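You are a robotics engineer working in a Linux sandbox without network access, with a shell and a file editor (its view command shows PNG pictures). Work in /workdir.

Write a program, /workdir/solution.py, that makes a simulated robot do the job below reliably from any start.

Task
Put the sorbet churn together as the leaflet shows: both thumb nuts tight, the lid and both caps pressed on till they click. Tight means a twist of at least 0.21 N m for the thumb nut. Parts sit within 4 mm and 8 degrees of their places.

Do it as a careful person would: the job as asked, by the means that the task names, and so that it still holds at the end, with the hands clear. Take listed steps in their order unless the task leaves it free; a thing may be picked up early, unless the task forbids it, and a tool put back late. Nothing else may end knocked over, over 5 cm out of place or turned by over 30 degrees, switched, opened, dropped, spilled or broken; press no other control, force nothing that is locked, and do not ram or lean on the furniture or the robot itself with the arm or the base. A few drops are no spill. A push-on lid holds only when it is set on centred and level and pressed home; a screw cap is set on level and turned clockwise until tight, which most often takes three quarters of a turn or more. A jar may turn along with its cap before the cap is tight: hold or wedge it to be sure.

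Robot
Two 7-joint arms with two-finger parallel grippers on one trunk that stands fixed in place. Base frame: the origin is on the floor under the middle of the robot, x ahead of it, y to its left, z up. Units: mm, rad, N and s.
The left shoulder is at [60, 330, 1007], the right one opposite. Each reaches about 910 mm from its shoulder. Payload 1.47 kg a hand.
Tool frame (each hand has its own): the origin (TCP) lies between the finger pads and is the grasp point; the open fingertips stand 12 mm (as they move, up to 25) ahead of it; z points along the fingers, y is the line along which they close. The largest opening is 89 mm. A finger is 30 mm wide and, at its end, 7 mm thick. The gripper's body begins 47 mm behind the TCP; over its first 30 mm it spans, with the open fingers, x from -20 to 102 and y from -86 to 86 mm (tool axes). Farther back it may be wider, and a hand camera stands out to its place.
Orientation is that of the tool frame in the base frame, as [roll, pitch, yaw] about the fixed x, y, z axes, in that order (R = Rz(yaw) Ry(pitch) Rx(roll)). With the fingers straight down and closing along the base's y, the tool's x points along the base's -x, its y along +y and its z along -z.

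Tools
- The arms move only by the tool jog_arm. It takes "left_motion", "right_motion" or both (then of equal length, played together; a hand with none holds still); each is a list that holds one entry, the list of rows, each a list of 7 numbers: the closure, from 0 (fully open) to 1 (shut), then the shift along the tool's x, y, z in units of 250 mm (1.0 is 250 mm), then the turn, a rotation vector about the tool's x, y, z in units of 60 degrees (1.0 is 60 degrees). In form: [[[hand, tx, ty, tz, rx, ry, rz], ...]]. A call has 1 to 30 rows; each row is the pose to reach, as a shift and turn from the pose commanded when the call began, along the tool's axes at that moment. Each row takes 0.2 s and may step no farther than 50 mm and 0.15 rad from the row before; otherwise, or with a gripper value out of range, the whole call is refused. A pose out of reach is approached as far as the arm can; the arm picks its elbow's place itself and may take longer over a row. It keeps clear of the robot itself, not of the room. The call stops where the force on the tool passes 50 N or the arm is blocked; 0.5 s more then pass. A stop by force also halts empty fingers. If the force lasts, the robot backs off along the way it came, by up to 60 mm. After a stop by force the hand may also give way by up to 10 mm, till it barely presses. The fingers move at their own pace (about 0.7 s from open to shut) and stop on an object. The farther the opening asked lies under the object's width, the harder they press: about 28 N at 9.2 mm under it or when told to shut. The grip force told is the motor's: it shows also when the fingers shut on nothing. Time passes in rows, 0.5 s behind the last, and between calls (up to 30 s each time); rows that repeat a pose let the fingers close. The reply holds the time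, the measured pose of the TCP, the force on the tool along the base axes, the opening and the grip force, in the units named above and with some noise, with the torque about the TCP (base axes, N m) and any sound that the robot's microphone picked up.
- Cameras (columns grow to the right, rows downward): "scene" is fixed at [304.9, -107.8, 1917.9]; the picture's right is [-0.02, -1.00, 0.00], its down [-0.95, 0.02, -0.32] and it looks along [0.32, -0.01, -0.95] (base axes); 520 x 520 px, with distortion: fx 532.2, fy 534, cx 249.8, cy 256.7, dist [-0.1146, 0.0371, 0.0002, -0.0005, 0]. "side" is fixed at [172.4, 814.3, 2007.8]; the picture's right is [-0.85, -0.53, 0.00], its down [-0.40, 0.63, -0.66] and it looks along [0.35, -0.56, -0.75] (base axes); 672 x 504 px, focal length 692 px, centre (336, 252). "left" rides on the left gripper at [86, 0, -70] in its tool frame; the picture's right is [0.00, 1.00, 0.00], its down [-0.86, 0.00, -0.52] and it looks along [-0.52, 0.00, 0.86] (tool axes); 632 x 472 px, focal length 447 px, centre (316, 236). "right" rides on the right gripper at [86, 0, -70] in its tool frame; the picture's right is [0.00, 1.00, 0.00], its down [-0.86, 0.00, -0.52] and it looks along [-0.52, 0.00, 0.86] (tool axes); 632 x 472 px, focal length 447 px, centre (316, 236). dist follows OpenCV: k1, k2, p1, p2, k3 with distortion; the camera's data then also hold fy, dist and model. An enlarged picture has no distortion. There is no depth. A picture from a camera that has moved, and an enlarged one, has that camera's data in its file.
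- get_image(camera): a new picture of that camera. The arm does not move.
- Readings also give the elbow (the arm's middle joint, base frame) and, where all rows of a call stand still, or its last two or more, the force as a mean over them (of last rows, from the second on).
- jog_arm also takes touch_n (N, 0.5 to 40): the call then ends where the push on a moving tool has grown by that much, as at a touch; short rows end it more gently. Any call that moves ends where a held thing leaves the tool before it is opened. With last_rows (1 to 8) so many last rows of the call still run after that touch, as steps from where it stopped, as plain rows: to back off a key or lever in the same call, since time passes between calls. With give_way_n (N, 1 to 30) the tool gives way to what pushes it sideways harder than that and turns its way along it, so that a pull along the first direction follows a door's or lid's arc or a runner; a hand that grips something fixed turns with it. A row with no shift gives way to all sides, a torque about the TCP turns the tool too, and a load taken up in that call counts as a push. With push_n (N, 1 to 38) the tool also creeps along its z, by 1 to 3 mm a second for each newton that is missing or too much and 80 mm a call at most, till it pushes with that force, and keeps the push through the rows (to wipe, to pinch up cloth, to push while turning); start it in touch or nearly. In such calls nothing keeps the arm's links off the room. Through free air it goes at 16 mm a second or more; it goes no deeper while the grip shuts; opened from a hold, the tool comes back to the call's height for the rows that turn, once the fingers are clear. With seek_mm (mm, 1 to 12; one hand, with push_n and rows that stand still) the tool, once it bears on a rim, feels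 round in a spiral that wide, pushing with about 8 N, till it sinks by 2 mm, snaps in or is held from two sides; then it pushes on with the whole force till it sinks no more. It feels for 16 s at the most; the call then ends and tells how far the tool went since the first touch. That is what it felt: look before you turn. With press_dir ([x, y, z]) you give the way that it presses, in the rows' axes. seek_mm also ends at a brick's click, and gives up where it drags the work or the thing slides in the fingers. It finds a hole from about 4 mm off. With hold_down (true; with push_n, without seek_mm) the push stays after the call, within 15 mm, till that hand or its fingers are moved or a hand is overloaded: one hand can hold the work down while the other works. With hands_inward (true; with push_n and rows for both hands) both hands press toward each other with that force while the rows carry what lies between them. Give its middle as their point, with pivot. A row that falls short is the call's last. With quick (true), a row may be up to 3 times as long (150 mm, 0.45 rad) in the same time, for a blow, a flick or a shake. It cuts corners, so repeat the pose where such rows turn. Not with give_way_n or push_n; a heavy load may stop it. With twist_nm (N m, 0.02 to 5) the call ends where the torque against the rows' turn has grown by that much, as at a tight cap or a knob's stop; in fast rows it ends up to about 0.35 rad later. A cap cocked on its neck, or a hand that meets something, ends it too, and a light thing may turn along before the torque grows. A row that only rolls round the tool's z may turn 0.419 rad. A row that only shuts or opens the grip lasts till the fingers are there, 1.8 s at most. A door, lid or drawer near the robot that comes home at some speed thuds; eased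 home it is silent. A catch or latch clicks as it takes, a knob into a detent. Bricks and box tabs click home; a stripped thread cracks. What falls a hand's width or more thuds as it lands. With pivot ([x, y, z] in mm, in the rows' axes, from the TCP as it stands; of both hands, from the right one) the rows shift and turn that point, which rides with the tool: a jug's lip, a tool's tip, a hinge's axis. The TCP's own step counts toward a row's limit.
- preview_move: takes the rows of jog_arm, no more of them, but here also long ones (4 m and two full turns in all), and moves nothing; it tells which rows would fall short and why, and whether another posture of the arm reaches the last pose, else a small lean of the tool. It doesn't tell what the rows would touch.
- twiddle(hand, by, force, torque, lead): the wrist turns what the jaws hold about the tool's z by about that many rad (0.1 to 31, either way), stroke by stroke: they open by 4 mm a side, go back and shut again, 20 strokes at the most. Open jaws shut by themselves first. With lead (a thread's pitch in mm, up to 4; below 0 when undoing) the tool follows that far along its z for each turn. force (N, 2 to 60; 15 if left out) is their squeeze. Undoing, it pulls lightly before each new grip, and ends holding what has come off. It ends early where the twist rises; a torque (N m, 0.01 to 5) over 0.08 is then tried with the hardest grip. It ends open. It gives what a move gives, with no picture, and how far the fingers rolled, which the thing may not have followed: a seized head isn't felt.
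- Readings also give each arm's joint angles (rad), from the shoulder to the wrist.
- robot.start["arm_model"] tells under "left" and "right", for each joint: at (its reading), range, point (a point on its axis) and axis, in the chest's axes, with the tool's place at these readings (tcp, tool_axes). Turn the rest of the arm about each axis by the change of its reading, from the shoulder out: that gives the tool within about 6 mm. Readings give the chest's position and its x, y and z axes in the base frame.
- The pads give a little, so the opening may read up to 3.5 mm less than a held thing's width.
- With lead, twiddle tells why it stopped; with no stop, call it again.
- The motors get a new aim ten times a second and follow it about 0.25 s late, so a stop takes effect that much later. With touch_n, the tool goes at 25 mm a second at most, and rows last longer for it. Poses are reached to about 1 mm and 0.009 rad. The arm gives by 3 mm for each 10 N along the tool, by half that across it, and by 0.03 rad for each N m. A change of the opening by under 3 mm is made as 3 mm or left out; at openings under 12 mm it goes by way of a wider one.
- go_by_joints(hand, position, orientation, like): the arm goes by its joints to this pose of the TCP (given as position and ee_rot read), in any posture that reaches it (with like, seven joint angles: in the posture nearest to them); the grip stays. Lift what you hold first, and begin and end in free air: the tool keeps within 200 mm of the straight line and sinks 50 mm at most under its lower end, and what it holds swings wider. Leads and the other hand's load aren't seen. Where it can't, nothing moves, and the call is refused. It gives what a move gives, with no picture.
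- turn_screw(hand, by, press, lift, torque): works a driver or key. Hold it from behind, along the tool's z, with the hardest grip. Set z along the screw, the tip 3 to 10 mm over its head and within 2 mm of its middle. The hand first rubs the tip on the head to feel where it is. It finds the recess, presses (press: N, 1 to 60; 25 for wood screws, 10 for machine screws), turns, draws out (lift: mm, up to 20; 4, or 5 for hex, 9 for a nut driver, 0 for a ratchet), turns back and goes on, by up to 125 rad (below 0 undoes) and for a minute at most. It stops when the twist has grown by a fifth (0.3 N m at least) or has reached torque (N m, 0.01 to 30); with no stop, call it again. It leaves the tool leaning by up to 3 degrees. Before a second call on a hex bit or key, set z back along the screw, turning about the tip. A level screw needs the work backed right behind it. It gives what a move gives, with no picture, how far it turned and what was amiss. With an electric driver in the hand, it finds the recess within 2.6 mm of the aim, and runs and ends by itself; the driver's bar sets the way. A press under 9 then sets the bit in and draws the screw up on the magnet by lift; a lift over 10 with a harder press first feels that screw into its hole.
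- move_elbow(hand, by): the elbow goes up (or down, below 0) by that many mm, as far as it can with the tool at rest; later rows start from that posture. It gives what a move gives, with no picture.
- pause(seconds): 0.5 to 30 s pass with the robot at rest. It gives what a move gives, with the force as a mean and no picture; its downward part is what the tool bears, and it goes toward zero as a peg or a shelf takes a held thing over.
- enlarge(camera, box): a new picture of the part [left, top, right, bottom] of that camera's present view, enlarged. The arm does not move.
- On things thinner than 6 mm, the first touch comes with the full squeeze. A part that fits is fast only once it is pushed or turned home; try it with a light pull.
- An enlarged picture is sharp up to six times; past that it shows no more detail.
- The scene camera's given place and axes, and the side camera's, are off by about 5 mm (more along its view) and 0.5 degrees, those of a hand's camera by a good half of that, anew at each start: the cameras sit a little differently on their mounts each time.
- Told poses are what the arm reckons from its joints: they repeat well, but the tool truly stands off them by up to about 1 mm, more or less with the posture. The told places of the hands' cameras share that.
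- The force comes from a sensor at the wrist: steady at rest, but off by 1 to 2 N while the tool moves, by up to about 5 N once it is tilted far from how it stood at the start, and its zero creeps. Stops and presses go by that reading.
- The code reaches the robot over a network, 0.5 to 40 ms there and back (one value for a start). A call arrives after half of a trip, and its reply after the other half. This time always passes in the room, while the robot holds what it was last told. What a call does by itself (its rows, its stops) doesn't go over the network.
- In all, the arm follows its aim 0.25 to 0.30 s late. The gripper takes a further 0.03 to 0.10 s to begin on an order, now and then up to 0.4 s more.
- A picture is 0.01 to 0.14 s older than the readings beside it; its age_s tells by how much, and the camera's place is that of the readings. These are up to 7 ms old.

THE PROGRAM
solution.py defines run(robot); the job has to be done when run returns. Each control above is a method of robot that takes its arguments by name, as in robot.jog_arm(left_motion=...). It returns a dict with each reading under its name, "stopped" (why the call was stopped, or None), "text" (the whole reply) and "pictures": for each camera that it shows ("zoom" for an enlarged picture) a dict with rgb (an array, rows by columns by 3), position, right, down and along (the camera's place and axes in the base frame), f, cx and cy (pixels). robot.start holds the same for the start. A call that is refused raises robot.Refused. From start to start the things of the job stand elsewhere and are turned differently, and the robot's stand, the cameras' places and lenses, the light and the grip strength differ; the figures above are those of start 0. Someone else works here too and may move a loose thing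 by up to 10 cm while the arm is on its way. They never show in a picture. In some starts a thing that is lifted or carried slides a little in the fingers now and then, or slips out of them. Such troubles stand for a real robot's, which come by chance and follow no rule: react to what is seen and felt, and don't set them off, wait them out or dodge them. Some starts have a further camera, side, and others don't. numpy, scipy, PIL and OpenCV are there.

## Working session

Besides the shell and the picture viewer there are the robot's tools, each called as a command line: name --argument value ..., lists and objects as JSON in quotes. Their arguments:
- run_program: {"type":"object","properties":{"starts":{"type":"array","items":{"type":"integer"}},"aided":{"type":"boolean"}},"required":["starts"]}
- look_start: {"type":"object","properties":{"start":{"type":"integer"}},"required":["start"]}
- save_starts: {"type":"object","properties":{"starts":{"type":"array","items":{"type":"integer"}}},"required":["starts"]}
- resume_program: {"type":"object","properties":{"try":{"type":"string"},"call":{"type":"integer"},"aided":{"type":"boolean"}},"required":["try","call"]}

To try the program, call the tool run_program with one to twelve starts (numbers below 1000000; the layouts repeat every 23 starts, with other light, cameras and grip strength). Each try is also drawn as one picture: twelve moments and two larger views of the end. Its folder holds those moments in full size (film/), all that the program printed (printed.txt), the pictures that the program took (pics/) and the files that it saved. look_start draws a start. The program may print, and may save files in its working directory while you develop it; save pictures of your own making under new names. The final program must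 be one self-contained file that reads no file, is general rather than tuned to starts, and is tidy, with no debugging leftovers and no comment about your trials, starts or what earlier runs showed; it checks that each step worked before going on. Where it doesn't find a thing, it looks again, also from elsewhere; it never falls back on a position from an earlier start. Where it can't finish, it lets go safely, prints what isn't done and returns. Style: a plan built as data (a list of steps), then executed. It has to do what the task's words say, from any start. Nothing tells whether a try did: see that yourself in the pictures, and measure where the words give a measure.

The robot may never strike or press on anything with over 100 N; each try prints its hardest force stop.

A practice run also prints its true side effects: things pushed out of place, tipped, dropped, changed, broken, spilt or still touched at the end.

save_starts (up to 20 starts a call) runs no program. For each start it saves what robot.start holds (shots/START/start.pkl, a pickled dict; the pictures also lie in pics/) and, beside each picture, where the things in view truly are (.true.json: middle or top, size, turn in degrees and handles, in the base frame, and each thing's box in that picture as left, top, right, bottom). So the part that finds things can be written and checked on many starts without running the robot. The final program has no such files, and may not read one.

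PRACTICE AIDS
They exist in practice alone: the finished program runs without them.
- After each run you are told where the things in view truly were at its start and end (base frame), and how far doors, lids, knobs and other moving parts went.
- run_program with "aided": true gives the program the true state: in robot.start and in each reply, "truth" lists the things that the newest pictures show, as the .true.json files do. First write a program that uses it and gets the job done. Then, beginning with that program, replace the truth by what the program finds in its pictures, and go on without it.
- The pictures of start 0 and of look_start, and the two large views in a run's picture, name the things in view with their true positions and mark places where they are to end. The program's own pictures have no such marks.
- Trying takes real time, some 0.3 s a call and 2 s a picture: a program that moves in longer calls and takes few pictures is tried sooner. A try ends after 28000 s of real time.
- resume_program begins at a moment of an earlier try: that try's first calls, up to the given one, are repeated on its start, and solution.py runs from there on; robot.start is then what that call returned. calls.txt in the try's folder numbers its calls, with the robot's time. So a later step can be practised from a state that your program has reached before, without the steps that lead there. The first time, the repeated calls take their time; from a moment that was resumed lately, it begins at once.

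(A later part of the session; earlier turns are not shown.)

View /workdir/runs/031_start213/film.png

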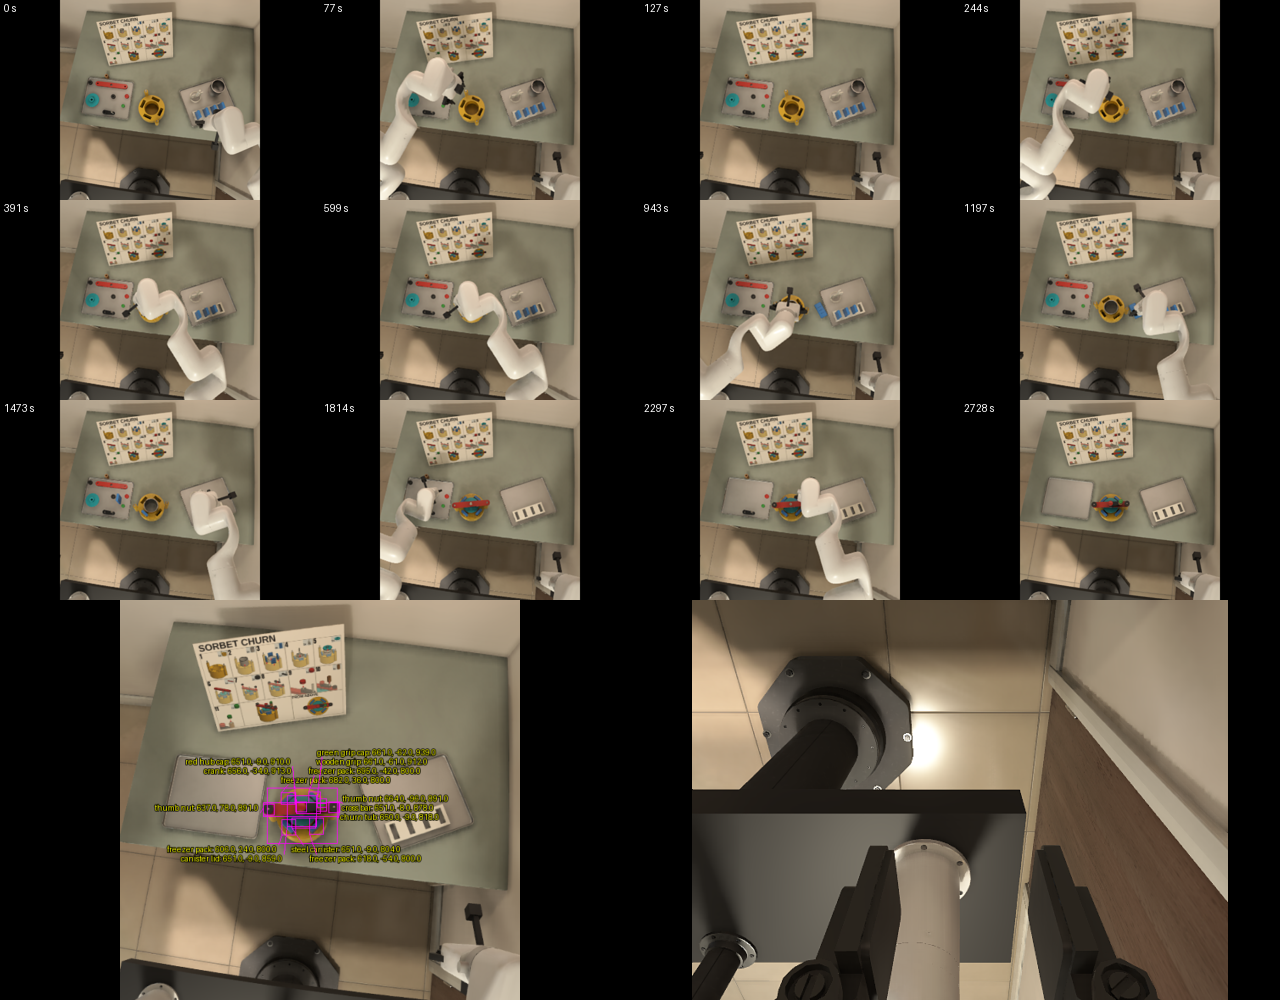

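```bash
cd /workdir/dev; cat p4_hand.py
```

```text
# ------------------------------------------------------------------- hands

OPEN = 89.0
LENS = frame((86, 0, -70), np.column_stack([(0, 1, 0), (-0.8551, 0, -0.5185), (-0.5185, 0, 0.8551)]))
UPPER_ARM, FOREARM = 298.0, 351.0
REST_JOINTS = [-0.06, -0.67, -0.07, 2.29, -0.05, 1.51, -0.12]
PLUMB = 31.0         # the lean at which a hand's camera looks straight down


class Trouble(Exception):
    """Something did not go as planned."""


class Lost(Trouble):
    """A thing has been sought all over the table in vain."""


def tool_pose(position, heading, lean=0.0, roll=0.0):
    """The tool pointing down, its camera toward `heading` and its wrist leaning away from there."""
    return frame(position, spin((0, 0, heading)) @ spin((0, -lean, 0)) @ spin((180 + roll, 0, 0)))


def camera_on(point, distance, heading, lean):
    """The tool's pose at which its camera looks at the point."""
    camera = tool_pose((0, 0, 0), heading, lean) @ LENS
    return tool_pose(point - distance * camera[:3, 2] - camera[:3, 3], heading, lean)


def fingertip(width):
    """How far the fingertips stand ahead of the TCP."""
    return math.sqrt(55 ** 2 - (width / 2 - 9.035) ** 2) - 30.04


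def gripper_solids(width):
    """The fingers from their tips back, then the body, the camera and the wrist."""
    tip, inner = fingertip(width), width / 2
    links = [(16, inner + 7, (tip - 42, tip)), (13, inner + 15, (tip - 42, tip - 14)),
             (16, inner + 30, (-50, tip - 37)), (18, 54 + 0.36 * width, (-77, tip - 58))]
    return ([block((-x, x), (side * inner, side * outer), z) for x, outer, z in links for side in (1, -1)]
            + [block((-38, 38), (-52, 52), (-110, -47)), block((20, 104), (-18, 18), (-110, -47)),
               drum(48, -300, -110)])


@lru_cache(maxsize=None)
def gripper_skin(width):
    spacings = (4.5, 4.5, 7, 7, 10, 10, 12, 12, 13, 13, 25)
    return np.vstack([solid.skin(spacing) for solid, spacing in zip(gripper_solids(width), spacings)])


class Hand:
    """One arm with its gripper and camera."""

    def __init__(self, robot, name):
        self.robot, self.name = robot, name
        self.side = 1 if name == "left" else -1
        self.shoulder = vec(60, 330 * self.side, 1007)
        self.opening = OPEN              # as asked for
        self.load = None                 # the thing in the jaws
        self.held = None                 # its pose in the tool's frame
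        self.load_width = 0.0
        self.heard = ""
        self.lens = None                 # the camera's pose in the tool's frame
        self.read(robot.start)
        self.reset()
        self.resting = False

    def read(self, reply):
        position, angles, self.force, self.torque, self.joints, self.elbow = (
            vec(*reply[f"{self.name}_{key}"])
            for key in ("position", "ee_rot", "ft_force", "ft_torque", "joint angles", "elbow"))
        self.width = reply[f"{self.name}_width"]
        self.pose = frame(position, Rotation.from_euler("xyz", angles).as_matrix())
        self.heard += "".join(line for line in reply["text"].splitlines() if line.startswith("heard"))

    def call(self, control, **arguments):
        try:
            reply = getattr(self.robot, control)(**arguments)
        except self.robot.Refused as refusal:
            raise Trouble(f"{control} was refused: {refusal}") from refusal
        self.read(reply)
        if self.load and self.width < self.load_width - 4:
            lost, self.load = self.load, None
            lost.forget()
            if lost.kind is not TUB:
                lost.pose = upright(*(self.pose @ self.held)[:3, 3])
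            raise Trouble(f"the {lost.kind.name} slipped out of the jaws")
        return reply

    def reset(self):
        """Takes the measured pose for the commanded one."""
        self.aim, self.trim = self.pose, np.zeros(6)

    def skin(self):
        """Points on the gripper and its load, in the tool's frame."""
        points = gripper_skin(round(self.width))
        return points if self.load is None else np.vstack([points, apply(self.held, self.load.kind.shape.skin)])

    def solids(self):
        """The gripper and the forearm."""
        wrist = self.shoulder + self.wrist(self.pose)
        along = Rotation.align_vectors([self.elbow - wrist], [UP])[0].as_matrix()
        return ([solid.placed(self.pose) for solid in gripper_solids(self.width)]
                + [drum(70, -70, FOREARM).placed(frame(wrist, along))])

    def look(self, blockers=()):
        self.call("pause", seconds=0.5)
        view = View(self.robot.get_image(camera=self.name)["pictures"][self.name], [*self.solids()[:6], *blockers])
        if self.lens is None:
            self.lens = inverse(self.pose) @ view.pose
        view.pose = self.pose @ self.lens
        return view

    def blind(self, pose, points):
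        """Which of the points the camera would not see with the tool at that pose."""
        local = apply(inverse(pose), points)
        ahead = apply(inverse(self.lens), local)
        solids = gripper_solids(self.width)[:6] + self.load.kind.shape.placed(self.held)
        hidden = np.any([solid.hides(local, self.lens[:3, 3], 0.5) for solid in solids], axis=0)
        return hidden | (np.abs(ahead[:, :2]) > ahead[:, 2:] * (0.64, 0.48)).any(1)

    # What the arm can do

    def azimuth(self, pose):
        return bearing(pose[:3, 3] - self.shoulder)

    def wrist_turn(self, pose):
        return wrap(yaw_of(pose) - self.azimuth(pose))

    def wrist(self, pose):
        """From the shoulder to the wrist."""
        flange = pose[:3, 3] - 247 * pose[:3, 2] - self.shoulder
        return flange - 76 * unit(flange - (flange @ pose[:3, 2]) * pose[:3, 2])

    def margin(self, pose):
        """How far the arm is from being stretched at that pose."""
        return UPPER_ARM + FOREARM - np.linalg.norm(self.wrist(pose))

    def bend(self, pose):
        """The angle of the wrist with the elbow up; near 0 the wrist flips over."""
        wrist = self.wrist(pose)
        length = np.linalg.norm(wrist)
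        corner = math.acos(min(1.0, (length ** 2 + FOREARM ** 2 - UPPER_ARM ** 2) / (2 * length * FOREARM)))
        outward = pose[:3, 2] @ unit(wrist * (1, 1, 0))
        return 77 - math.degrees(corner - math.asin(wrist[2] / length) + math.atan2(outward, -pose[2, 2]))

    def strain(self, pose):
        """A cost for awkward poses; endless for those out of reach."""
        margin, turn, bend = self.margin(pose), abs(self.wrist_turn(pose)), self.bend(pose)
        if margin < 0 or turn > 150 or bend < 12:
            return math.inf
        return (max(0.0, 45 - margin) ** 2 / 50 + turn / 40 + max(0.0, turn - 100) ** 2 / 50
                + max(0.0, 28 - bend) ** 2 / 4 + max(0.0, 180 - lean_of(pose) - 42) / 3)

    def upright_strain(self, point):
        return self.strain(tool_pose(point, self.azimuth(frame(point))))

    def within_reach(self, pose):
        while self.margin(pose) < 4:
            pose = shifted(pose, -3 * unit(self.wrist(pose)) * (1, 1, 0.1))
        return pose

    def between(self, start, goal, pace):
        """The poses on the straight way, `pace` mm apart; the wrist does not pass its stop."""
        ends = []
        for pose in (start, goal):
            roll, pitch, _ = Rotation.from_matrix(pose[:3, :3]).as_euler("xyz", degrees=True)
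            ends.append(vec(*pose[:3, 3], self.azimuth(pose) + self.wrist_turn(pose), -pitch, wrap(roll - 180)))
        way = ends[1] - ends[0]
        if abs(wrap(way[3])) < 30:
            way[3] = wrap(way[3])
        count = max(1, math.ceil(np.linalg.norm(way[:3]) / pace), math.ceil(np.linalg.norm(way[3:]) / 5))
        return [tool_pose(point[:3], *point[3:]) for point in ends[0] + np.outer(np.arange(1, count + 1) / count, way)]

    # Moving

    def jog(self, poses, **options):
        self.resting = False
        steps = [inverse(self.aim) @ pose for pose in poses]
        rows = [vec(1 - self.opening / OPEN, *step[:3, 3] / 250, *turn_of(step[:3, :3]) / 60).tolist()
                for step in steps]
        return self.call("jog_arm", **{f"{self.name}_motion": [rows]}, **options)

    def follow(self, poses, **options):
        """Moves through the poses; tells whether it got to their end with no touch."""
        for first in range(0, len(poses), 30):
            part = poses[first:first + 30]
            stopped = self.jog(part, **options)["stopped"]
            if not stopped:
                self.aim = part[-1]
            elif "as was asked" in stopped:
                along = unit(part[-1][:3, 3] - self.aim[:3, 3])
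                self.aim = shifted(part[-1], along * (along @ (self.pose - part[-1])[:3, 3]))
                return False
            else:
                self.reset()
                raise Trouble(stopped)
        return True

    def go(self, goal, pace=40.0, **options):
        return self.follow(self.between(self.aim, nudged(goal, self.trim), pace), **options)

    def shift(self, by, pace=40.0, **options):
        return self.follow(self.between(self.aim, shifted(self.aim, by), pace), **options)

    def descend(self, goal, heights, touch=6.0):
        """Comes down on the goal by way of the heights over it, trimming the arm's error at each."""
        for height in heights:
            wanted = shifted(goal, height * UP)
            pace = float(np.clip(np.linalg.norm((wanted - self.pose)[:3, 3]) / 6, 2, 5))
            if not self.go(wanted, pace, touch_n=touch):
                return False
            self.trim += 0.5 * gap_to(wanted, self.pose)
        return True

    def press(self, newtons, way=()):
        """Presses straight down, on the spot or all along the way."""
        down = self.pose[:3, :3].T @ -UP
        self.jog(way or [self.aim] * 6, push_n=newtons, press_dir=down.tolist())
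        self.reset()

    def relieve(self, idle):
        """Backs off until the tool bears about the force `idle` again."""
        for _ in range(4):
            excess = self.force - idle
            if excess[2] < 2:
                break
            self.shift(excess * (0.1, 0.1, 0.3), 4)

    def set_jaws(self, opening):
        self.opening = float(np.clip(opening, 0, OPEN))
        self.jog([self.aim])

    def unwind(self):
        """Turns the wrist back from near its stop."""
        self.reset()
        turn = -self.side * math.degrees(self.joints[6])
        if abs(turn) > 90:
            self.follow([nudged(self.aim, vec(0, 0, 0, 0, 0, part))
                         for part in np.linspace(0, turn * 0.7, 28)[1:]])

    def raise_elbow(self):
        aside = (self.elbow - self.shoulder) @ np.cross(UP, unit(self.wrist(self.pose) * (1, 1, 0)))
        if abs(aside) > 60:
            self.call("move_elbow", hand=self.name, by=200)

    def rest(self):
        """Goes by the joints to a plain posture beside the trunk."""
        self.call("go_by_joints", hand=self.name, position=[340.0, 380.0 * self.side, 1080.0],
                  orientation=[math.pi, 0.0, 0.0], like=REST_JOINTS)
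        self.reset()
        self.resting = True
```

```bash
cd /workdir/dev; cat p7_job.py
```

```text
# --------------------------------------------------------------------- job

CLEAR_HEIGHT = TABLE + 178       # over every loose part
BAR_TOP = 144.0
PITCH = 1.25
TIGHT = 0.28                     # N m as read, well over the 0.21 asked for

# Ways in which a load may be off in the jaws: the first guesses (ahead, up, swung), and the spread
# round each (ahead, aside, up, and turned about these lines).
GRIPPED = [(ahead, 0, 0) for ahead in (0, 2, -2)], (1.5, 0.3, 0.08, 0.3, 0.3, 1.5)
HELD = [(0, 0, swing) for swing in (0, 2, -2, 5, -5, 9, -9)], (0.7, 0.1, 0.1, 0.3, 1.2, 0.6)
SLID = [(0, -slid, swing) for slid in (0, 4, 8) for swing in (0, 6, -6, 14, -14)], (0.7, 0.1, 2, 0.3, 2.5, 0.6)
JOLTED = (list(itertools.product((0, 4, -4, 8, -8), (0, -4, -8, -12), (0, 7, -7, 15, -15, 25, -25, 40, -40))),
          (1.5, 0.1, 2, 0.3, 3, 0.6))

# Where a load that bears on an edge is tried next, from where it was aimed.
HOPS = [vec(0, 0, 0), *ring_of(1.2, 0), *ring_of(2.3, 0, 10)]


@dataclass
class Fit:
    """How a part goes on: its seat in the frame of the part `on`, and the points, each in the
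    frame of the part that guides it there, that its foot passes on the way down."""
    kind: Kind
    on: Kind
    seat: tuple
    gates: list
    yaws: tuple = (0,)
    back: float = 25.0           # how far the hand stands back from the first gate to see it
    slack: float = 6.0           # stopped no higher than this over its seat, it is in
    peg: float = 0.0             # the radius of the stud or pin whose end is just under the first gate
    sinks: float = 0.0           # how far it slides on down once it is let go,
    droop: float = 0.0           # and how it then settles about its y
    click: bool = False


class Job:
    def __init__(self, robot):
        self.robot = robot
        self.hands = [Hand(robot, "left"), Hand(robot, "right")]
        self.bench = Bench()
        self.planner = Planner(self.bench, self.hands)
        self.calibrated_at = None

    # Moving about

    def room(self, hand, poses):
        skin = hand.skin()
        return min(self.bench.berth(apply(pose, skin)) for pose in poses)

    def travel(self, hand, goal, alone=True):
        """Takes the tool to the goal: up over the things, across, and down with care."""
        for other in self.hands:
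            if alone and other is not hand:
                self.park(other)
        hand.reset()
        goal = hand.within_reach(goal)
        direct = hand.between(hand.pose, goal, 10)
        low = min(self.lowest(hand, pose) for pose in direct) < TABLE + 12
        if low or apart(hand.pose, goal) > 45 or self.room(hand, direct) < 6:
            for height in np.arange(max(hand.pose[2, 3], goal[2, 3]), 1200, 15):
                top, over = (hand.within_reach(shifted(pose, (height - pose[2, 3]) * UP)) for pose in (hand.pose, goal))
                bridge = [top] + hand.between(top, over, 20)
                high = min(self.lowest(hand, top), self.lowest(hand, over)) >= CLEAR_HEIGHT
                if high and self.room(hand, bridge) > 15:
                    break
            else:
                raise Trouble("there is no free way for the hand")
            if top[2, 3] > hand.pose[2, 3] + 2:
                hand.go(top, 30)
            hand.raise_elbow()
            hand.follow([hand.within_reach(pose) for pose in hand.between(hand.aim, over, 35)])
            hand.reset()
        if self.lowest(hand, goal) >= CLEAR_HEIGHT and self.room(hand, [goal]) > 15:
            hand.go(goal, 25)
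        elif not hand.go(goal, 8, touch_n=8):
            raise Trouble("the hand touched something on its way")
        if np.abs(gap_to(goal, hand.pose)).max() > 8:
            raise Trouble("the arm fell short")

    @staticmethod
    def lowest(hand, pose):
        return apply(pose, hand.skin())[:, 2].min()

    def park(self, hand):
        if not hand.resting:
            hand.reset()
            if self.lowest(hand, hand.pose) < CLEAR_HEIGHT + 90:
                hand.go(hand.within_reach(shifted(hand.pose, (CLEAR_HEIGHT + 90 - self.lowest(hand, hand.pose)) * UP)))
            hand.rest()

    # Looking

    def look(self, hand):
        view = hand.look([solid for other in self.hands if other is not hand for solid in other.solids()])
        if hand.load:
            self.find_in_grip(hand, view)
        self.bench.review(view)
        return view

    def find_in_grip(self, hand, view, case=None):
        """Sets right where the load sits between the jaws; a load that has slid mostly shows in their opening."""
        kind, others, former = self.bench.model(hand.load.kind), self.bench.around(hand.load), hand.pose @ hand.held
        pinch = upright(*apply(hand.pose, (0, 0, fingertip(hand.width) - 6)), yaw_of(hand.pose))

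        def fits(starts, spread, costs):
            for ahead, up, swing in starts:
                start = nudged(frame(), vec(ahead, 0, up, 0, swing, 0)) @ inverse(pinch) @ former
                sight = Sight(view, kind.shape, lambda x, start=start: pinch @ nudged(frame(), x) @ start, others)
                pose = sight.place(adjust([sight], spread, np.geomspace(2.5, 0.5, 5)))
                yield likeness(view, kind, pose, others) - np.abs(gap_to(pose, former)) @ costs, pose

        chosen = case or (SLID if abs(hand.width - hand.load_width) > 0.15 else HELD)
        swing_cost = 0.004 if chosen is SLID else 0.002 + 0.3 / kind.top
        finds = [(max(0.45, likeness(view, kind, former, others) + 0.04 * (case is None)), former),
                 *fits(*chosen, (0.015, 0.015, 0.004, swing_cost, swing_cost, 0))]
        if case is None and max(score for score, _ in finds) < 0.55:
            finds += [(score - 0.15, pose) for score, pose in fits(*JOLTED, (0.002, 0.002, 0.003, 0.002, 0.002, 0))]
        pose = max(finds, key=lambda find: find[0])[1]
        hand.held, hand.load_width = inverse(hand.pose) @ pose, hand.width
        self.bench.put(hand.load, pose)

    def look_down(self, point, height=370):
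        """A picture from straight over the point, by the hand on that side."""
        hand = self.hands[int(point[1] < self.bench.tub.position[1] if self.bench.tub.score else point[1] < 0)]
        poses = [camera_on(vec(*point[:2], TABLE), height, 0, lean) for lean in (PLUMB, 24, 16, 8)]
        self.travel(hand, next((pose for pose in poses if hand.bend(pose) > 22), poses[-1]))
        return self.look(hand)

    def look_over(self, kinds):
        """Seeks these kinds in the pictures of the fixed cameras."""
        for hand in self.hands:
            self.park(hand)
        for camera in ("scene", "side"):
            wanted = [kind for kind in self.bench.missing() if kind in kinds]
            if wanted and camera in self.robot.start["pictures"]:
                view = View(self.robot.get_image(camera=camera)["pictures"][camera])
                for kind in wanted:
                    self.bench.seek(view, kind, rough=True)

    def look_for(self, kind, point):
        """Seeks a thing round that point. What looks like it fallen over is viewed from both its ends."""
        view = self.look_down(point)
        self.bench.seek(view, kind)
        finds = [find for fallen in FALLEN if fallen.part is kind and self.bench.doubtful(kind)
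                 for find in self.bench.finds_in(view, fallen) if find.score > SURE]
        finds, seen = sorted(finds, key=lambda find: -find.score), []
        for find in finds:
            fresh = len(seen) < 3 and all(apart(find.pose, pose) > 25 for pose in seen)
            if fresh and self.bench.place_for(find):
                seen.append(find.pose)
                views = [self.look_down(end) for end in apply(find.pose, [(90, 0, 0), (-90, 0, 0)])]
                if self.bench.examine([view, *views], find):
                    self.bench.offer(find)

    def hunt(self, kind, everywhere):
        """Looks for the missing things of that kind where they were last, from afar, and then all over the table."""
        things = [thing for thing in self.bench.things if thing.kind.part is kind]
        last = [thing.position for thing in things if not thing.score and thing.pose is not None]
        sweep = grid((620, 820), (self.bench.sides[0] + 200, self.bench.sides[1] - 150), TABLE, 190)
        for point in [*last, None, *sweep[:len(sweep) * everywhere]]:
            if kind in self.bench.missing():
                if point is None:
                    self.look_over([kind])
                else:
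                    self.look_for(kind, point)
            for thing in things:
                if thing.score and thing.rough:
                    self.look_for(kind, thing.position)

    def find(self, kind):
        """The things of that kind that are still to be fitted."""
        for _ in range(2):
            for state in ("perched", "loose"):
                things = [thing for thing in self.bench.known(kind) if thing.state == state and not thing.rough]
                if things:
                    return things
            self.hunt(kind, everywhere=True)
        raise Lost(f"no {kind.name} is to be seen")

    def find_all(self):
        self.look_over(self.bench.missing())
        if self.bench.known(TRAY):
            span = self.bench.outline()[:, 0, 1]
            self.bench.sides = min(span.min() - 85, -500), max(span.max() + 120, 500)
        if not self.bench.tub.score:
            self.find(TUB)

    def calibrate_cameras(self):
        """Finds how each hand's camera sits on its mount, from pictures of the tub."""
        tub = self.bench.tub
        if self.calibrated_at is not None and np.abs(gap_to(tub.pose, self.calibrated_at)).max() < 15:
            return
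        for hand in self.hands:
            views = []
            for turn in (0, -50, -100, 50, 100):
                poses = [camera_on(tub.position + 90 * UP, distance, hand.azimuth(tub.pose) + turn, lean)
                         for lean in (22, 31, 12, 38, 2, -12) for distance in (260, 310)]
                poses = [pose for pose in poses if hand.strain(pose) < 25 and self.lowest(hand, pose) > CLEAR_HEIGHT]
                if poses:
                    self.travel(hand, poses[0])
                    views.append(hand.look())
            for start in (pose for view in views for pose, _ in self.bench.search_near(view, tub, 30)[:2]):
                mount, pose, score = calibrate(views, start)
                if score > SURE:
                    break
            else:
                tub.forget()
                self.look_over([TUB])
                raise Trouble("the tub is not where it was seen")
            hand.lens = hand.lens @ mount
            self.bench.put(tub, pose)
            tub.score, tub.rough = score, False
        self.calibrated_at = tub.pose

    def survey(self):
        """Looks from near at all things whose places are in doubt."""
        views = []
        for thing in sorted(self.bench.known(), key=lambda thing: thing.kind is not TRAY):
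            if thing.score and thing.kind is not LEAFLET and (thing.rough or thing.kind is TRAY and thing.score < 0.85):
                views.append(self.look_down(thing.position + (15, 0, 0)))
        for kind in (TRAY, *PARTS):
            for view in views:
                if self.bench.doubtful(kind):
                    self.bench.seek(view, kind)
                    self.bench.review(view)
        for kind in PARTS:
            self.hunt(kind, everywhere=False)
        if not self.bench.known(RACK):
            self.bench.things += [Thing(RACK, pack.pose, 1.0, "fixed", False) for pack in self.bench.known(PACK)]

    # Taking and setting down

    def grab(self, kind, goals, lift):
        """Shuts the jaws on a thing of that kind, in a way that suits the goals."""
        grasp = None
        for _ in range(8):
            things = [thing for thing in self.find(kind.part) if thing.kind is kind]
            if not things:
                raise Trouble(f"the {kind.name} has tumbled")
            former, grasp = grasp, self.planner.grasp(things, goals(), lift, grasp)
            if grasp is None:
                return None
            hand = grasp.hand
            off = np.abs(gap_to(shifted(grasp.pose, grasp.rise * UP), hand.pose))
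            if former is not None and off.max() < 6:
                break
            near = former is not None and off[:2].max() < 30
            self.travel(hand, shifted(grasp.pose, (grasp.rise + (0 if near else 95)) * UP))
            hand.set_jaws(grasp.opening)
            view = self.look(hand)
            if not grasp.thing.score:
                self.bench.seek(view, kind.part)
        else:
            raise Trouble(f"the {kind.name} is seen somewhere else each time")
        hand.set_jaws(grasp.opening)
        hand.reset()
        hand.descend(grasp.pose, (grasp.rise - 6, grasp.rise - 14, 0))
        if hand.pose[2, 3] > grasp.pose[2, 3] + 2.5:
            grasp.thing.misses += (grasp,)
            raise Trouble(f"the fingers met something beside the {kind.name}")
        miss = (inverse(hand.pose) @ grasp.pose)[:3, 3] * (1, 0, 1)
        hand.set_jaws(0)
        if not -4 < hand.width - grasp.grip.width < 2.5 + grasp.grip.spare:
            hand.set_jaws(grasp.opening)
            grasp.thing.misses += (grasp,)
            grasp.thing.forget()
            raise Trouble(f"the jaws did not close on the {kind.name}")
        hand.load, hand.held, hand.load_width = grasp.thing, shifted(grasp.held, miss), hand.width
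        hand.load.state = "held"
        self.find_in_grip(hand, hand.look(), GRIPPED)
        return hand

    def pick(self, kind, goals, lift):
        """Lifts a thing of that kind; one that can't be taken straight to a goal is first stood elsewhere."""
        hand = self.grab(kind, goals, lift)
        if hand is None:
            thing = next(thing for thing in self.find(kind.part) if thing.kind is kind)
            spots = self.planner.staging_spots(thing, goals(), lift)
            hand = self.grab(kind, lambda: spots, 30) if spots else None
            if hand is None:
                self.drag(thing)
            else:
                hand.shift(30 * UP, 10)
                self.set_down(hand, spots)
                hand = self.grab(kind, goals, lift)
        if hand is None:
            raise Trouble(f"the {kind.name} could not be gripped where it was")
        hand.shift(30 * UP, 10)
        return hand

    def drag(self, thing):
        """Drags a thing that is hemmed in to where there is more room, if there is a way."""
        way = self.planner.dragging(thing)
        if way is not None:
            hand, pose, by = way
            self.travel(hand, shifted(pose, (CLEAR_HEIGHT + 10 - self.lowest(hand, pose)) * UP))
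            hand.set_jaws(0)
            self.travel(hand, shifted(pose, 10 * UP))
            if not hand.shift(-16 * UP, 1.5, touch_n=3):
                hand.press(4, hand.between(hand.aim, shifted(hand.aim, by), 4))
            hand.shift((CLEAR_HEIGHT - self.lowest(hand, hand.pose)) * UP, 15)
< truncated lines 305-414 >
...d, shifted(seat, height * UP), others, (1, 1, 2, 1, 1, 10), 3.0)
                         for seat in self.seats(fit)[::1 if fit.kind.period else 24]
                         for height in vec(0, 4, 8) - fit.sinks]
                pose, score = max(finds, key=lambda find: find[1])
                if score > SURE:
                    part.pose, part.score, part.state, part.rough = pose, score, "perched", False

    def viewpoint(self, hand, fit, gate):
        """A pose of the tool near the gate in which neither the fingers nor the load hide the peg under it."""
        over, options = shifted(gate, 15 * UP) @ inverse(hand.held), []
        peg = gate[:3, 3] + np.vstack([ring_of(fit.peg + 2, -3), ring_of(fit.peg + 2, -12)])
        steps = itertools.product((0, 12, 25, -25), (0, 18, -18, 34, -34, 50, -50)) if fit.peg else [(0, 0)]
        for back, aside in steps:
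            stand, rise = shifted(over, aside * over[:3, 1] - (fit.back + back) * toward(yaw_of(over))), 0
            way = hand.between(stand, over, 12) + [stand]
            while any(self.room(hand, [shifted(pose, (rise - slid) * UP) for pose in way]) < 5 for slid in (0, 10)):
                rise += 5
            stand = shifted(stand, rise * UP)
            cost = 30 * hand.blind(stand, peg).mean() + math.hypot(back, aside, rise) / 10
            options.append((cost + min(hand.strain(stand), AWKWARD) / 3, stand))
        return min(options, key=lambda option: option[0])[1]

    def take_aim(self, hand, fit, lift):
        """Looks at the load and its place in one picture; gives the seat to go for."""
        for _ in range(4):
            held = hand.held
            seat, _ = self.planner.setting(hand, hand.load, hand.width, held, self.seats(fit), lift)
            if seat is None:
                raise Trouble(f"the {fit.kind.name} can't be brought to its place")
            self.travel(hand, self.viewpoint(hand, fit, self.gates(fit, seat)[0]))
            view = self.look(hand)
            if not self.bench.tub.score:
                self.bench.seek(view, TUB)
                continue
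            for guide in dict.fromkeys([guide for guide, _ in fit.gates] + [fit.on]):
                if guide is not TUB:
                    self.bench.refit_part(view, self.bench.fitted(guide))
            if fit.peg:
                guide, top = self.bench.fitted(fit.gates[0][0]), self.gates(fit, seat)[0][:3, 3] - 3 * UP
                self.bench.put(guide, shifted(guide.pose, find_peg(view, fit.peg, top, self.bench.solids([guide]))))
            before, seat = seat, min(self.seats(fit), key=lambda pose: np.abs(gap_to(pose, seat)).max())
            if max(np.abs(gap_to(seat, before)).max(), np.abs(gap_to(hand.held, held)).max()) < 8:
                return seat
        raise Trouble(f"the {fit.kind.name} or its seat is seen somewhere else each time")

    def insert(self, hand, fit, seat):
        """Brings the load down through the gates to its seat; tells whether it got there."""
        gates, tool = self.gates(fit, seat), inverse(hand.held)
        hand.reset()
        hand.heard = ""
        hand.go(shifted(gates[0] @ tool, max(12.0, self.height_over(hand, gates[0])) * UP), 10)
        idle = hand.force
        hand.descend(gates[0] @ tool, (8, 4))
        for gate in gates:
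            if self.height_over(hand, gate) > 0.5 and not self.sink(hand, nudged(gate @ tool, hand.trim), gate, idle):
                return False
        beyond = shifted(hand.aim, -(self.height_over(hand, seat) + (0 if fit.sinks else 7)) * seat[:3, 2])
        if not self.sink(hand, beyond, seat, idle, fit.slack):
            return False
        for newtons in (12, 18, 24) if fit.click else ():
            hand.press(newtons)
            if "snap" in hand.heard:
                break
        hand.relieve(idle)
        return "snap" in hand.heard or not fit.click

    @staticmethod
    def height_over(hand, goal):
        return (hand.pose @ hand.held - goal)[2, 3]

    def sink(self, hand, aim, goal, idle, slack=1.5):
        """Lowers the tool toward its aim, easing the load past edges; tells whether it reached the goal."""
        def there():
            return self.height_over(hand, goal) < slack or "snap" in hand.heard

        hand.follow(hand.between(hand.aim, aim, 2.0), touch_n=5)
        hops, edge = list(np.diff(HOPS, axis=0)), math.inf
        while not there():
            if self.height_over(hand, goal) < edge - 2:
                held = hand.held
                self.find_in_grip(hand, hand.look())
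                if np.abs(gap_to(hand.held, held))[3:].max() > 10:
                    return False
                edge = self.height_over(hand, goal)
                if not there():
                    hand.press(8)
                    hand.relieve(idle)
                if self.height_over(hand, goal) > edge - 1:
                    continue
            else:
                hand.relieve(idle)
                over = shifted(hand.aim, 2.5 * UP)
                if not hops or not hand.follow([over, over, shifted(over, hops.pop(0))], touch_n=6):
                    return False
            if not there():
                hand.shift((aim - hand.aim)[2, 3] * goal[:3, 2], 1.5, touch_n=4)
        return True

    # Nuts

    def nut_on(self, hand):
        """The nut on the post on that hand's side, or None."""
        post = frame(post_of(self.bench.tub.pose, hand))
        return next((part for part in self.bench.churn() if part.kind is NUT and apart(part.pose, post) < 20), None)

    def straddle(self, hand, headings, lean, gap, alone=True):
        """Lowers the open jaws round the nut on that hand's side; gives the nut's height over the bar."""
        def tool(heading):
            return upright(*nut.position, heading + 90) @ hold_pose(NUT.grips[0], 0, 5.5, lean, 0)

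        nut = self.nut_on(hand)
        if nut is None:
            raise Trouble("a thumb nut is missing from its post")
        heading = min(headings, key=lambda heading: hand.strain(tool(heading)) + headings.index(heading))
        for _ in range(2):
            self.travel(hand, shifted(tool(heading), 40 * UP), alone)
            hand.set_jaws(NUT.grips[0].width + 2 * gap)
            view = self.look(hand)
            post, others = post_of(self.bench.tub.pose, hand), self.bench.solids([nut])
            pose, score = max((refine(view, NUT, frame(post + height * UP), others, (1, 1, 2, 1, 1, 0.01), 2.5)
                               for height in BAR_TOP + np.arange(0, 13, 3)), key=lambda find: find[1])
            if score >= SEEN or not alone:
                break
            self.look_down(post, 400)
            self.find(TUB)
        if score < 0.45:
            if nut.position[2] > post[2] + BAR_TOP + 4:      # not yet on its thread
                nut.forget()
            raise Trouble("the thumb nut is not seen on its post")
        nut.pose = frame(pose[:3, 3])
        hand.reset()
        hand.descend(tool(heading), (30, 22, 0))
        if hand.pose[2, 3] > tool(heading)[2, 3] + 3:
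            raise Trouble("the fingers met the thumb nut")
        return pose[2, 3] - post[2] - BAR_TOP

    def mount_nut(self, side):
        """Sets a nut on its stud and spins it down until it bears on the bar."""
        hand, bore = self.hands[side], False
        tub = self.find(TUB)[0]
        if self.nut_on(hand) is None:
            x = apply(inverse(tub.pose), post_of(tub.pose, hand))[0]
            self.fit_part(Fit(NUT, TUB, (x, 0, 151.7), [(TUB, (x, 0, 159))], slack=2.3, peg=4.0))
        for _ in range(5):
            height = self.straddle(hand, [hand.azimuth(self.nut_on(hand).pose)], 0, 5)
            if bore and height < 3:
                return
            reply = hand.call("twiddle", hand=hand.name, by=20.0, force=8.0, torque=0.07, lead=PITCH)
            bore = "twist" in reply["text"]
            hand.opening = hand.width
            hand.reset()
            hand.set_jaws(NUT.grips[0].width + 10)
            hand.shift(40 * UP, 15)
            hand.unwind()
        raise Trouble("the thumb nut does not run down")

    def twist(self, hand):
        """Turns the nut between the open jaws clockwise; tells whether it then bore the torque that is wanted."""
        start, firm = hand.aim, 0
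        idle = np.mean([hand.call("pause", seconds=0.5)[f"{hand.name}_ft_torque"][2] for _ in range(4)])
        hand.set_jaws(0)
        for _ in range(24):
            hand.follow([nudged(hand.aim, vec(0, 0, 0, 0, 0, -4))])
            firm += hand.torque[2] - idle > TIGHT
            if firm == 3:
                break
        hand.set_jaws(NUT.grips[0].width + 10)
        hand.go(start)
        return firm == 3

    def tighten_nut(self, side):
        """Turns a nut tight while the other hand's open jaws keep the tub from turning along."""
        hand, helper = self.hands[side], self.hands[1 - side]
        tub = self.find(TUB)[0]
        outward = bearing(post_of(tub.pose, helper) - tub.position)
        self.straddle(helper, [outward + turn for turn in (0, 15, -15, 30, -30, 45, -45)], -10, 2)
        self.straddle(hand, [hand.azimuth(frame(post_of(tub.pose, hand))) + 40], 0, 5, alone=False)
        if not any(self.twist(hand) for _ in range(3)):
            raise Trouble("the thumb nut does not get tight")
        for either in self.hands:
            either.shift(40 * UP, 15)

    def align_crank(self):
        """Swings the crank by its grip to lie along the bar, if it doesn't."""
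        crank = self.bench.fitted(CRANK)
        for _ in range(3):
            seen = self.bench.refit_part(self.look_down(crank.position + (20, 0, 0), 420), crank)
            off = wrap(yaw_of(self.find(TUB)[0].pose) - yaw_of(crank.pose), 180)
            if not seen or abs(off) < 4.5:
                return
            pins = [apply(nudged(crank.pose, vec(0, 0, 0, 0, 0, turn)), (CRANK_THROW, 0, 9.5))
                    for turn in np.linspace(0, off, 12)]
            hold = hold_pose(HANDLE.grips[0], 90, 26, 12, 0)
            hand, yaw = min(itertools.product(self.hands, yaw_of(crank.pose) + off / 2 + vec(0, 180)),
                            key=lambda pair: pair[0].strain(upright(*pins[0], pair[1]) @ hold))
            way = [upright(*pin, yaw) @ hold for pin in pins]
            self.travel(hand, shifted(way[0], 45 * UP))
            hand.set_jaws(44)
            hand.reset()
            if not hand.descend(way[0], (35, 0)):
                raise Trouble("the fingers met the wooden grip")
            hand.set_jaws(HANDLE.grips[0].width + 1.5)
            hand.follow([nudged(pose, hand.trim) for pose in way])
            hand.set_jaws(44)
            hand.shift(45 * UP, 15)
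            self.bench.put(crank, nudged(crank.pose, vec(0, 0, 0, 0, 0, off)))

    # Trouble

    def recover(self):
        """Brings the hands back to rest, empty."""
        for hand in self.hands:
            hand.call("pause", seconds=1.5)
            hand.reset()
            if hand.load is self.bench.tub:
                self.release(hand, "loose")
            elif hand.load:
                self.set_down(hand, self.planner.free_spots(hand.load, hand))
            elif not hand.resting:
                hand.set_jaws(hand.width + 4)
        for hand in self.hands:
            self.park(hand)
        for thing in self.bench.known():
            thing.rough = thing.state == "loose"

    def finish(self):
        """Lowers any load until it is borne, lets go of it, and rests the hands."""
        for hand in self.hands:
            if hand.load:
                hand.reset()
                hand.shift((TABLE - self.lowest(hand, hand.pose)) * UP, 4, touch_n=4)
                self.release(hand, "loose")
            self.park(hand)


def pack_fit(yaw):
    """A pack is held well down its sides, so the fingers reach the tub's top a little before it is home."""
    x, y, _ = SLOT * toward(yaw)
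    return Fit(PACK, TUB, (x, y, 35), [(TUB, (x, y, 87))], (yaw + 90,), slack=15.0, sinks=21.0)


OVER_PADDLE = PADDLE, (0, 0, 156)
OVER_PIN = CRANK, (CRANK_THROW, 0, 59)

PLAN = [
    ("find the things", Job.find_all),
    ("calibrate the hand cameras", Job.calibrate_cameras),
    ("look at the parts", Job.survey),
    ("draw the tub within reach", Job.draw_tub),
    ("check the hand cameras", Job.calibrate_cameras),
    ("canister into the tub", Job.fit_part,
     Fit(CANISTER, TUB, (0, 0, 14), [(TUB, (0, 0, 87))], slack=12.0)),
    *((f"freezer pack {number} into its slot", Job.fit_part, pack_fit(yaw))
      for number, yaw in enumerate((45, 315, 135, 225), 1)),
    ("paddle into the canister", Job.fit_part,
     Fit(PADDLE, TUB, (0, 0, 18), [(CANISTER, (0, 0, 103))], slack=12.0)),
    ("lid pressed on", Job.fit_part,
     Fit(LID, TUB, (0, 0, 108), [OVER_PADDLE, (PADDLE, (0, 0, 141)), (CANISTER, (0, 0, 103))],
         back=58.0, click=True)),
    ("cross bar over the posts", Job.fit_part,
     Fit(BAR, TUB, (0, 0, 132), [OVER_PADDLE, (PADDLE, (0, 0, 142)), (TUB, (0, 0, 158))], peg=3.0)),
    ("left thumb nut onto its stud", Job.mount_nut, 0),
    ("right thumb nut onto its stud", Job.mount_nut, 1),
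    ("right thumb nut tight", Job.tighten_nut, 1),
    ("left thumb nut tight", Job.tighten_nut, 0),
    ("crank onto the paddle", Job.fit_part,
     Fit(CRANK, PADDLE, (0, 0, 128.5), [OVER_PADDLE, (PADDLE, (0, 0, 145.5))], (0, 180),
         slack=3.0, peg=3.0, droop=2.0)),
    ("red cap pressed onto the hub", Job.fit_part,
     Fit(HUB_CAP, TUB, (0, 0, 162), [OVER_PADDLE], peg=3.0, click=True)),
    ("wooden grip onto the pin", Job.fit_part,
     Fit(HANDLE, CRANK, (CRANK_THROW, 0, 9.5), [OVER_PIN], peg=4.9)),
    ("green cap pressed onto the pin", Job.fit_part,
     Fit(GRIP_CAP, CRANK, (CRANK_THROW, 0, 46.3), [OVER_PIN], peg=4.9, click=True)),
    ("crank along the bar", Job.align_crank),
    ("hands clear", Job.finish),
]


def trouble_in(name, action, *arguments):
    """Runs the action. Whatever goes wrong in it is told and given back, so that the hands can still be freed."""
    try:
        action(*arguments)
    except Exception as trouble:
        print(f"{name}: {trouble}")
        return trouble
    return None


def attempt(job, name, action, *arguments, tries=7, searches=2):
    """Carries out one step, anew after each trouble; tells whether it is done."""
    for _ in range(tries):
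        trouble = trouble_in(name, action, job, *arguments)
        if trouble is None:
            return True
        if all(trouble_in("backing off", job.recover) for _ in range(2)):
            trouble_in("letting go", job.finish)
        searches -= isinstance(trouble, Lost)
        if not searches:
            break
    return False


def run(robot):
    job = Job(robot)
    for number, step in enumerate(PLAN):
        if not attempt(job, *step):
            attempt(job, *PLAN[-1])
            print("Not done:", "; ".join(name for name, *_ in PLAN[number:-1] or PLAN[-1:]))
            return
    print("The churn is put together.")
```

```bash
cd /workdir/runs/031_start213; python3 - <<'E'
from PIL import Image
ims=[Image.open(f"film/{n}").convert("RGB") for n in ["04_391s.png","05_599s.png","06_943s.png","07_1197s.png","08_1473s.png","09_1814s.png"]]
print(ims[0].size)
W,H=ims[0].size
out=Image.new("RGB",(3*600,2*420))
for i,im in enumerate(ims):
    c=im.crop((int(W*0.08),int(H*0.3),int(W*0.92),int(H*0.75))).resize((600,int(600*0.45/0.84)),Image.LANCZOS)
    out.paste(c,((i%3)*600,(i//3)*330))
out.crop((0,0,1800,660)).save("/tmp/m213.png")
E
awk '{print $1,$2,$4}' calls.txt | sed -n 150,620p | awk '{printf "%s:%s:%s ", $1,$2,substr($3,1,3)}' | head -c 200; ls pics | sed -n 1,400p | grep png | tr '\n' ' '
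```

```text
(640, 400)
150:333.7:jog 151:334.7:pau 152:334.8:get 153:337.2:jog 154:342.2:jog 155:343.1:jog 156:344.1:jog 157:345.1:pau 158:345.1:get 159:350.4:jog 160:351.2:jog 161:352.2:pau 162:352.3:get 163:354.0:jog 164:000_left.png 000_right.png 000_scene.png 000_side.png 005_scene.png 010_left.png 014_left.png 019_left.png 026_left.png 031_left.png 039_right.png 043_right.png 047_right.png 052_right.png 056_right.png 063_right.png 070_left.png 079_right.png 083_right.png 092_right.png 1010_right.png 1021_right.png 102_left.png 1031_left.png 1039_right.png 1068_right.png 106_left.png 1076_left.png 109_left.png 1100_right.png 1108_left.png 1112_left.png 1119_left.png 1125_left.png 1133_left.png 1139_left.png 1145_left.png 1149_left.png 114_left.png 1156_left.png 1162_left.png 1177_left.png 1182_left.png 1186_left.png 1193_left.png 1199_left.png 119_left.png 1208_left.png 1213_left.png 1217_left.png 1224_left.png 1230_left.png 123_left.png 1244_left.png 1249_left.png 1266_left.png 130_right.png 134_right.png 137_right.png 141_right.png 145_right.png 151_right.png 155_right.png 163_right.png 169_right.png 180_right.png 187_right.png 191_right.png 199_right.png 206_right.png 214_right.png 236_right.png 268_right.png 276_right.png 316_right.png 335_right.png 345_right.png 351_left.png 355_left.png 362_right.png 367_right.png 371_right.png 375_right.png 393_left.png 400_right.png 406_left.png 413_right.png 417_right.png 421_right.png 436_right.png 442_left.png 447_left.png 453_right.png 468_right.png 474_left.png 478_left.png 484_right.png 501_left.png 507_right.png 514_left.png 520_right.png 523_right.png 527_right.png 533_right.png 537_right.png 544_right.png 548_right.png 558_left.png 563_left.png 570_left.png 576_left.png 585_left.png 592_right.png 597_right.png 604_right.png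 611_right.png 620_right.png 627_left.png 632_left.png 638_left.png 642_left.png 649_left.png 657_left.png 664_right.png 668_right.png 675_right.png 682_right.png 691_right.png 698_right.png 702_right.png 709_right.png 715_right.png 725_right.png 732_left.png 736_left.png 743_left.png 749_left.png 758_left.png 765_right.png 770_right.png 777_right.png 783_right.png 793_right.png 800_left.png 804_left.png 811_left.png 817_left.png 835_left.png 841_left.png 845_left.png 852_left.png 858_left.png 869_left.png 874_left.png 879_left.png 886_left.png 892_left.png 899_left.png 907_left.png 911_left.png 923_left.png 934_left.png 945_left.png 954_left.png 958_left.png 965_left.png 971_left.png 980_left.png 987_right.png 999_right.png 
```

```bash
cd /workdir/dev; sed -n 300,418p p7_job.py; grep -n "def dragging" -A48 p6_plan.py
```

```text
            hand.set_jaws(0)
            self.travel(hand, shifted(pose, 10 * UP))
            if not hand.shift(-16 * UP, 1.5, touch_n=3):
                hand.press(4, hand.between(hand.aim, shifted(hand.aim, by), 4))
            hand.shift((CLEAR_HEIGHT - self.lowest(hand, hand.pose)) * UP, 15)
            hand.set_jaws(OPEN)
            thing.pose = shifted(thing.pose, by)
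            thing.forget()

    def release(self, hand, state):
        """Opens the jaws and lifts them clear."""
        thing = hand.load
        self.bench.put(thing, hand.pose @ hand.held)
        thing.state, hand.load = state, None
        hand.set_jaws(hand.width + 2 * (RELEASE_GAP + thing.kind.grips[0].spare) + 1)
        top = apply(thing.pose, thing.kind.shape.skin)[:, 2].max()
        hand.go(hand.within_reach(shifted(hand.aim, (top + 35 - self.lowest(hand, hand.pose)) * UP)), 15)
        hand.reset()

    def set_down(self, hand, spots):
        """Stands the load on one of the spots."""
        thing = hand.load
        for _ in range(2):
            spot, _ = self.planner.setting(hand, thing, hand.width, hand.held, spots, 30)
            if spot is None:
                raise Trouble(f"there is no free spot for the {thing.kind.name}")
            held = hand.held
            self.travel(hand, shifted(spot @ inverse(held), 25 * UP))
            self.look(hand)
            if np.abs(gap_to(hand.held, held)).max() < 2:
                break
        idle = hand.force
        hand.shift(-40 * UP, 2, touch_n=4)
        hand.relieve(idle)
        self.release(hand, "loose")
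        thing.pose, thing.askew = spot, False

    def stand_up(self, thing):
        """Takes a fallen part with the hand leaning one way, and sets it upright leaning the other way."""
        goals = self.planner.upendings(thing)
        hand = self.pick(thing.kind, lambda: goals, 30)
        load = hand.load
        self.set_down(hand, goals)
        load.forget()
        self.look_for(load.kind, load.position)

    def draw_tub(self):
        """Slides the tub to where each hand reaches the post on its side."""
        tub = self.find(TUB)[0]
        for _ in range(3):
            spot = self.planner.tub_spot()
            if spot is None:
                break
            hand = self.grab(TUB, lambda: [slide(tub.pose, spot)[-1]], 0)
            if hand is None:
                raise Trouble("the tub can't be gripped")
            way = [pose @ inverse(hand.held) for pose in slide(tub.pose, spot)]
            hand.follow([shifted(pose, 1.5 * UP) for pose in way] + [way[-1]])
            self.release(hand, "loose")
            self.bench.put(tub, upright(*tub.position[:2], TABLE, yaw_of(tub.pose)))
            self.look_down(tub.position)
            if apart(self.find(TUB)[0].pose, spot) < 8:
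                break
        if not self.bench.riders(TUB):
            tub.pose = min(TUB.alike(tub.pose), key=lambda pose: abs(wrap(yaw_of(pose) - 90)))

    # Fitting

    def seats(self, fit):
        self.find(TUB)
        base = self.bench.fitted(fit.on).pose
        return [alike for yaw in fit.yaws for alike in fit.kind.alike(base @ upright(*fit.seat, yaw))]

    def gates(self, fit, seat):
        return [frame(apply(self.bench.fitted(guide).pose, point), seat[:3, :3]) for guide, point in fit.gates]

    def fit_part(self, fit):
        self.reclaim(fit)
        self.survey()
        barred = any(part.kind is BAR for part in self.bench.churn())
        if self.planner.post_strain(self.find(TUB)[0].pose) > 25 and not barred:
            self.draw_tub()
        for thing in self.find(fit.kind):
            if thing.kind.standing:
                self.stand_up(thing)
        seat = self.seats(fit)[0]
        lift = (self.gates(fit, seat)[0] - seat)[2, 3] + 15
        hand = self.pick(fit.kind, lambda: self.seats(fit), lift)
        for _ in range(2):
            seat = self.take_aim(hand, fit, lift)
            if self.insert(hand, fit, seat):
                break
            if not hand.go(hand.within_reach(shifted(seat @ inverse(hand.held), lift * UP)), 3, touch_n=6):
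                hand.shift(-2 * UP, 2)
                self.release(hand, "perched")
                raise Trouble(f"the {fit.kind.name} sticks on its way in")
        else:
            raise Trouble(f"the {fit.kind.name} does not go in")
        part = hand.load
        self.release(hand, "fitted")
        seat = seat @ frame(-fit.sinks * UP, spin((0, fit.droop, 0)))
        part.pose = frame((*part.position[:2], seat[2, 3]), seat[:3, :3])
        for look in (lambda: self.look(hand), lambda: self.look_down(part.position + (20, 0, 0), 400)):
            if self.bench.refit_part(look(), part, [seat]):
                return
        part.forget()
        raise Trouble(f"the {part.kind.name} is not in its seat")

    def reclaim(self, fit):
        """Looks whether a part that was lost near its seat has dropped into it."""
        for part in self.bench.things:
            if part.kind is fit.kind and not part.score and part.pose is not None \
                    and apart(part.pose, self.seats(fit)[0]) < 70:
                view, others = self.look_down(self.seats(fit)[0][:3, 3] + (20, 0, 0), 400), self.bench.solids()
                finds = [refine(view, fit.kind, shifted(seat, height * UP), others, (1, 1, 2, 1, 1, 10), 3.0)
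                         for seat in self.seats(fit)[::1 if fit.kind.period else 24]
                         for height in vec(0, 4, 8) - fit.sinks]
                pose, score = max(finds, key=lambda find: find[1])
                if score > SURE:
166:    def dragging(self, thing):
167-        """How shut fingertips on its top can drag a low thing to where it can be gripped:
168-        the hand, its pose and the shift. None if there is no such way."""
169-        outline, skin, ways = self.bench.outline(), apply(thing.pose, thing.kind.shape.skin), []
170-        top, shares = (*skin.mean(0)[:2], skin[:, 2].max()), np.linspace(0, 1, 9)
171-        poses = [upright(*top, heading) @ hold_pose(Grip(0, ()), 90, 0, lean, 0)
172-                 for heading in range(0, 360, 20) for lean in (0, 15, 30, 45)]
173-
174-        def room(by, option):
175-            hand, pose = option
176-            return bearable(crowding(min(self.berth(hand, shifted(pose, share * by), 0, [thing]) for share in shares)))
177-
178-        for by in (length * toward(angle) for length in (50, 80, 110, 140) for angle in range(0, 360, 10)):
179-            berths = [self.bench.berth(skin + share * by, [thing], 60.0) for share in shares]
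180-            if min(berths) > -4 and cv2.pointPolygonTest(outline, tuple((top + by)[:2]), True) > 40:
181-                ways.append((np.linalg.norm(by) / 20 - berths[-1] / 2 - 3 * min(0.0, *berths), by))
182-        for _, by in sorted(ways, key=lambda way: way[0])[:30 * (top[2] < TABLE + 65)]:
183-            options = [(bearable(max(hand.strain(pose), hand.strain(shifted(pose, by)))), (hand, pose))
184-                       for hand in self.hands for pose in poses]
185-            best, _ = cheapest(options, partial(room, by))
186-            if best and self.lifting(replace(thing, pose=shifted(thing.pose, by))):
187-                return *best, by
188-        return None
189-
190-    def post_strain(self, tub):
191-        """The cost of each hand working upright over the post on its own side."""
192-        cost = sum(hand.upright_strain(post_of(tub, hand) + 200 * UP) for hand in self.hands)
193-        return cost + max(0.0, abs(wrap(yaw_of(tub) - 90, 180)) - 40)
194-
195-    def slot_strain(self, tub):
196-        """The cost of the worst slot for the hand on the side of the packs."""
197-        packs = [pack.position[1] for pack in self.bench.known(PACK) if pack.state == "loose"]
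198-        if not packs:
199-            return 0.0
200-        hand, grip = self.hands[int(np.mean(packs) < 0)], PACK.grips[0]
201-        holds = [hold_pose(grip, line, grip.tips[0], lean, 0) for line in (0, 180) for lean in (12, 24)]
202-        slots = [tub @ upright(0, 0, 105, yaw) @ upright(SLOT, 0, 0, 90) for yaw in (45, 135, 225, 315)]
203-        return min(20.0, max(min(hand.strain(slot @ hold) for hold in holds) for slot in slots))
204-
205-    def tub_spot(self):
206-        """Where to draw the tub so that its posts and slots are in reach; None if it can stay."""
207-        tub, outline = self.bench.tub, self.bench.outline()
208-        if self.post_strain(tub.pose) < 8 and self.slot_strain(tub.pose) < 12:
209-            return None
210-        x, y = tub.position[:2]
211-        depth = min(50.0, cv2.pointPolygonTest(outline, (x, y), True))
212-        options = []
213-        for point in grid((x - 160, x + 60), (y - 80, y + 80), tub.position[2], 13):
214-            if cv2.pointPolygonTest(outline, tuple(point[:2]), True) >= depth:
```

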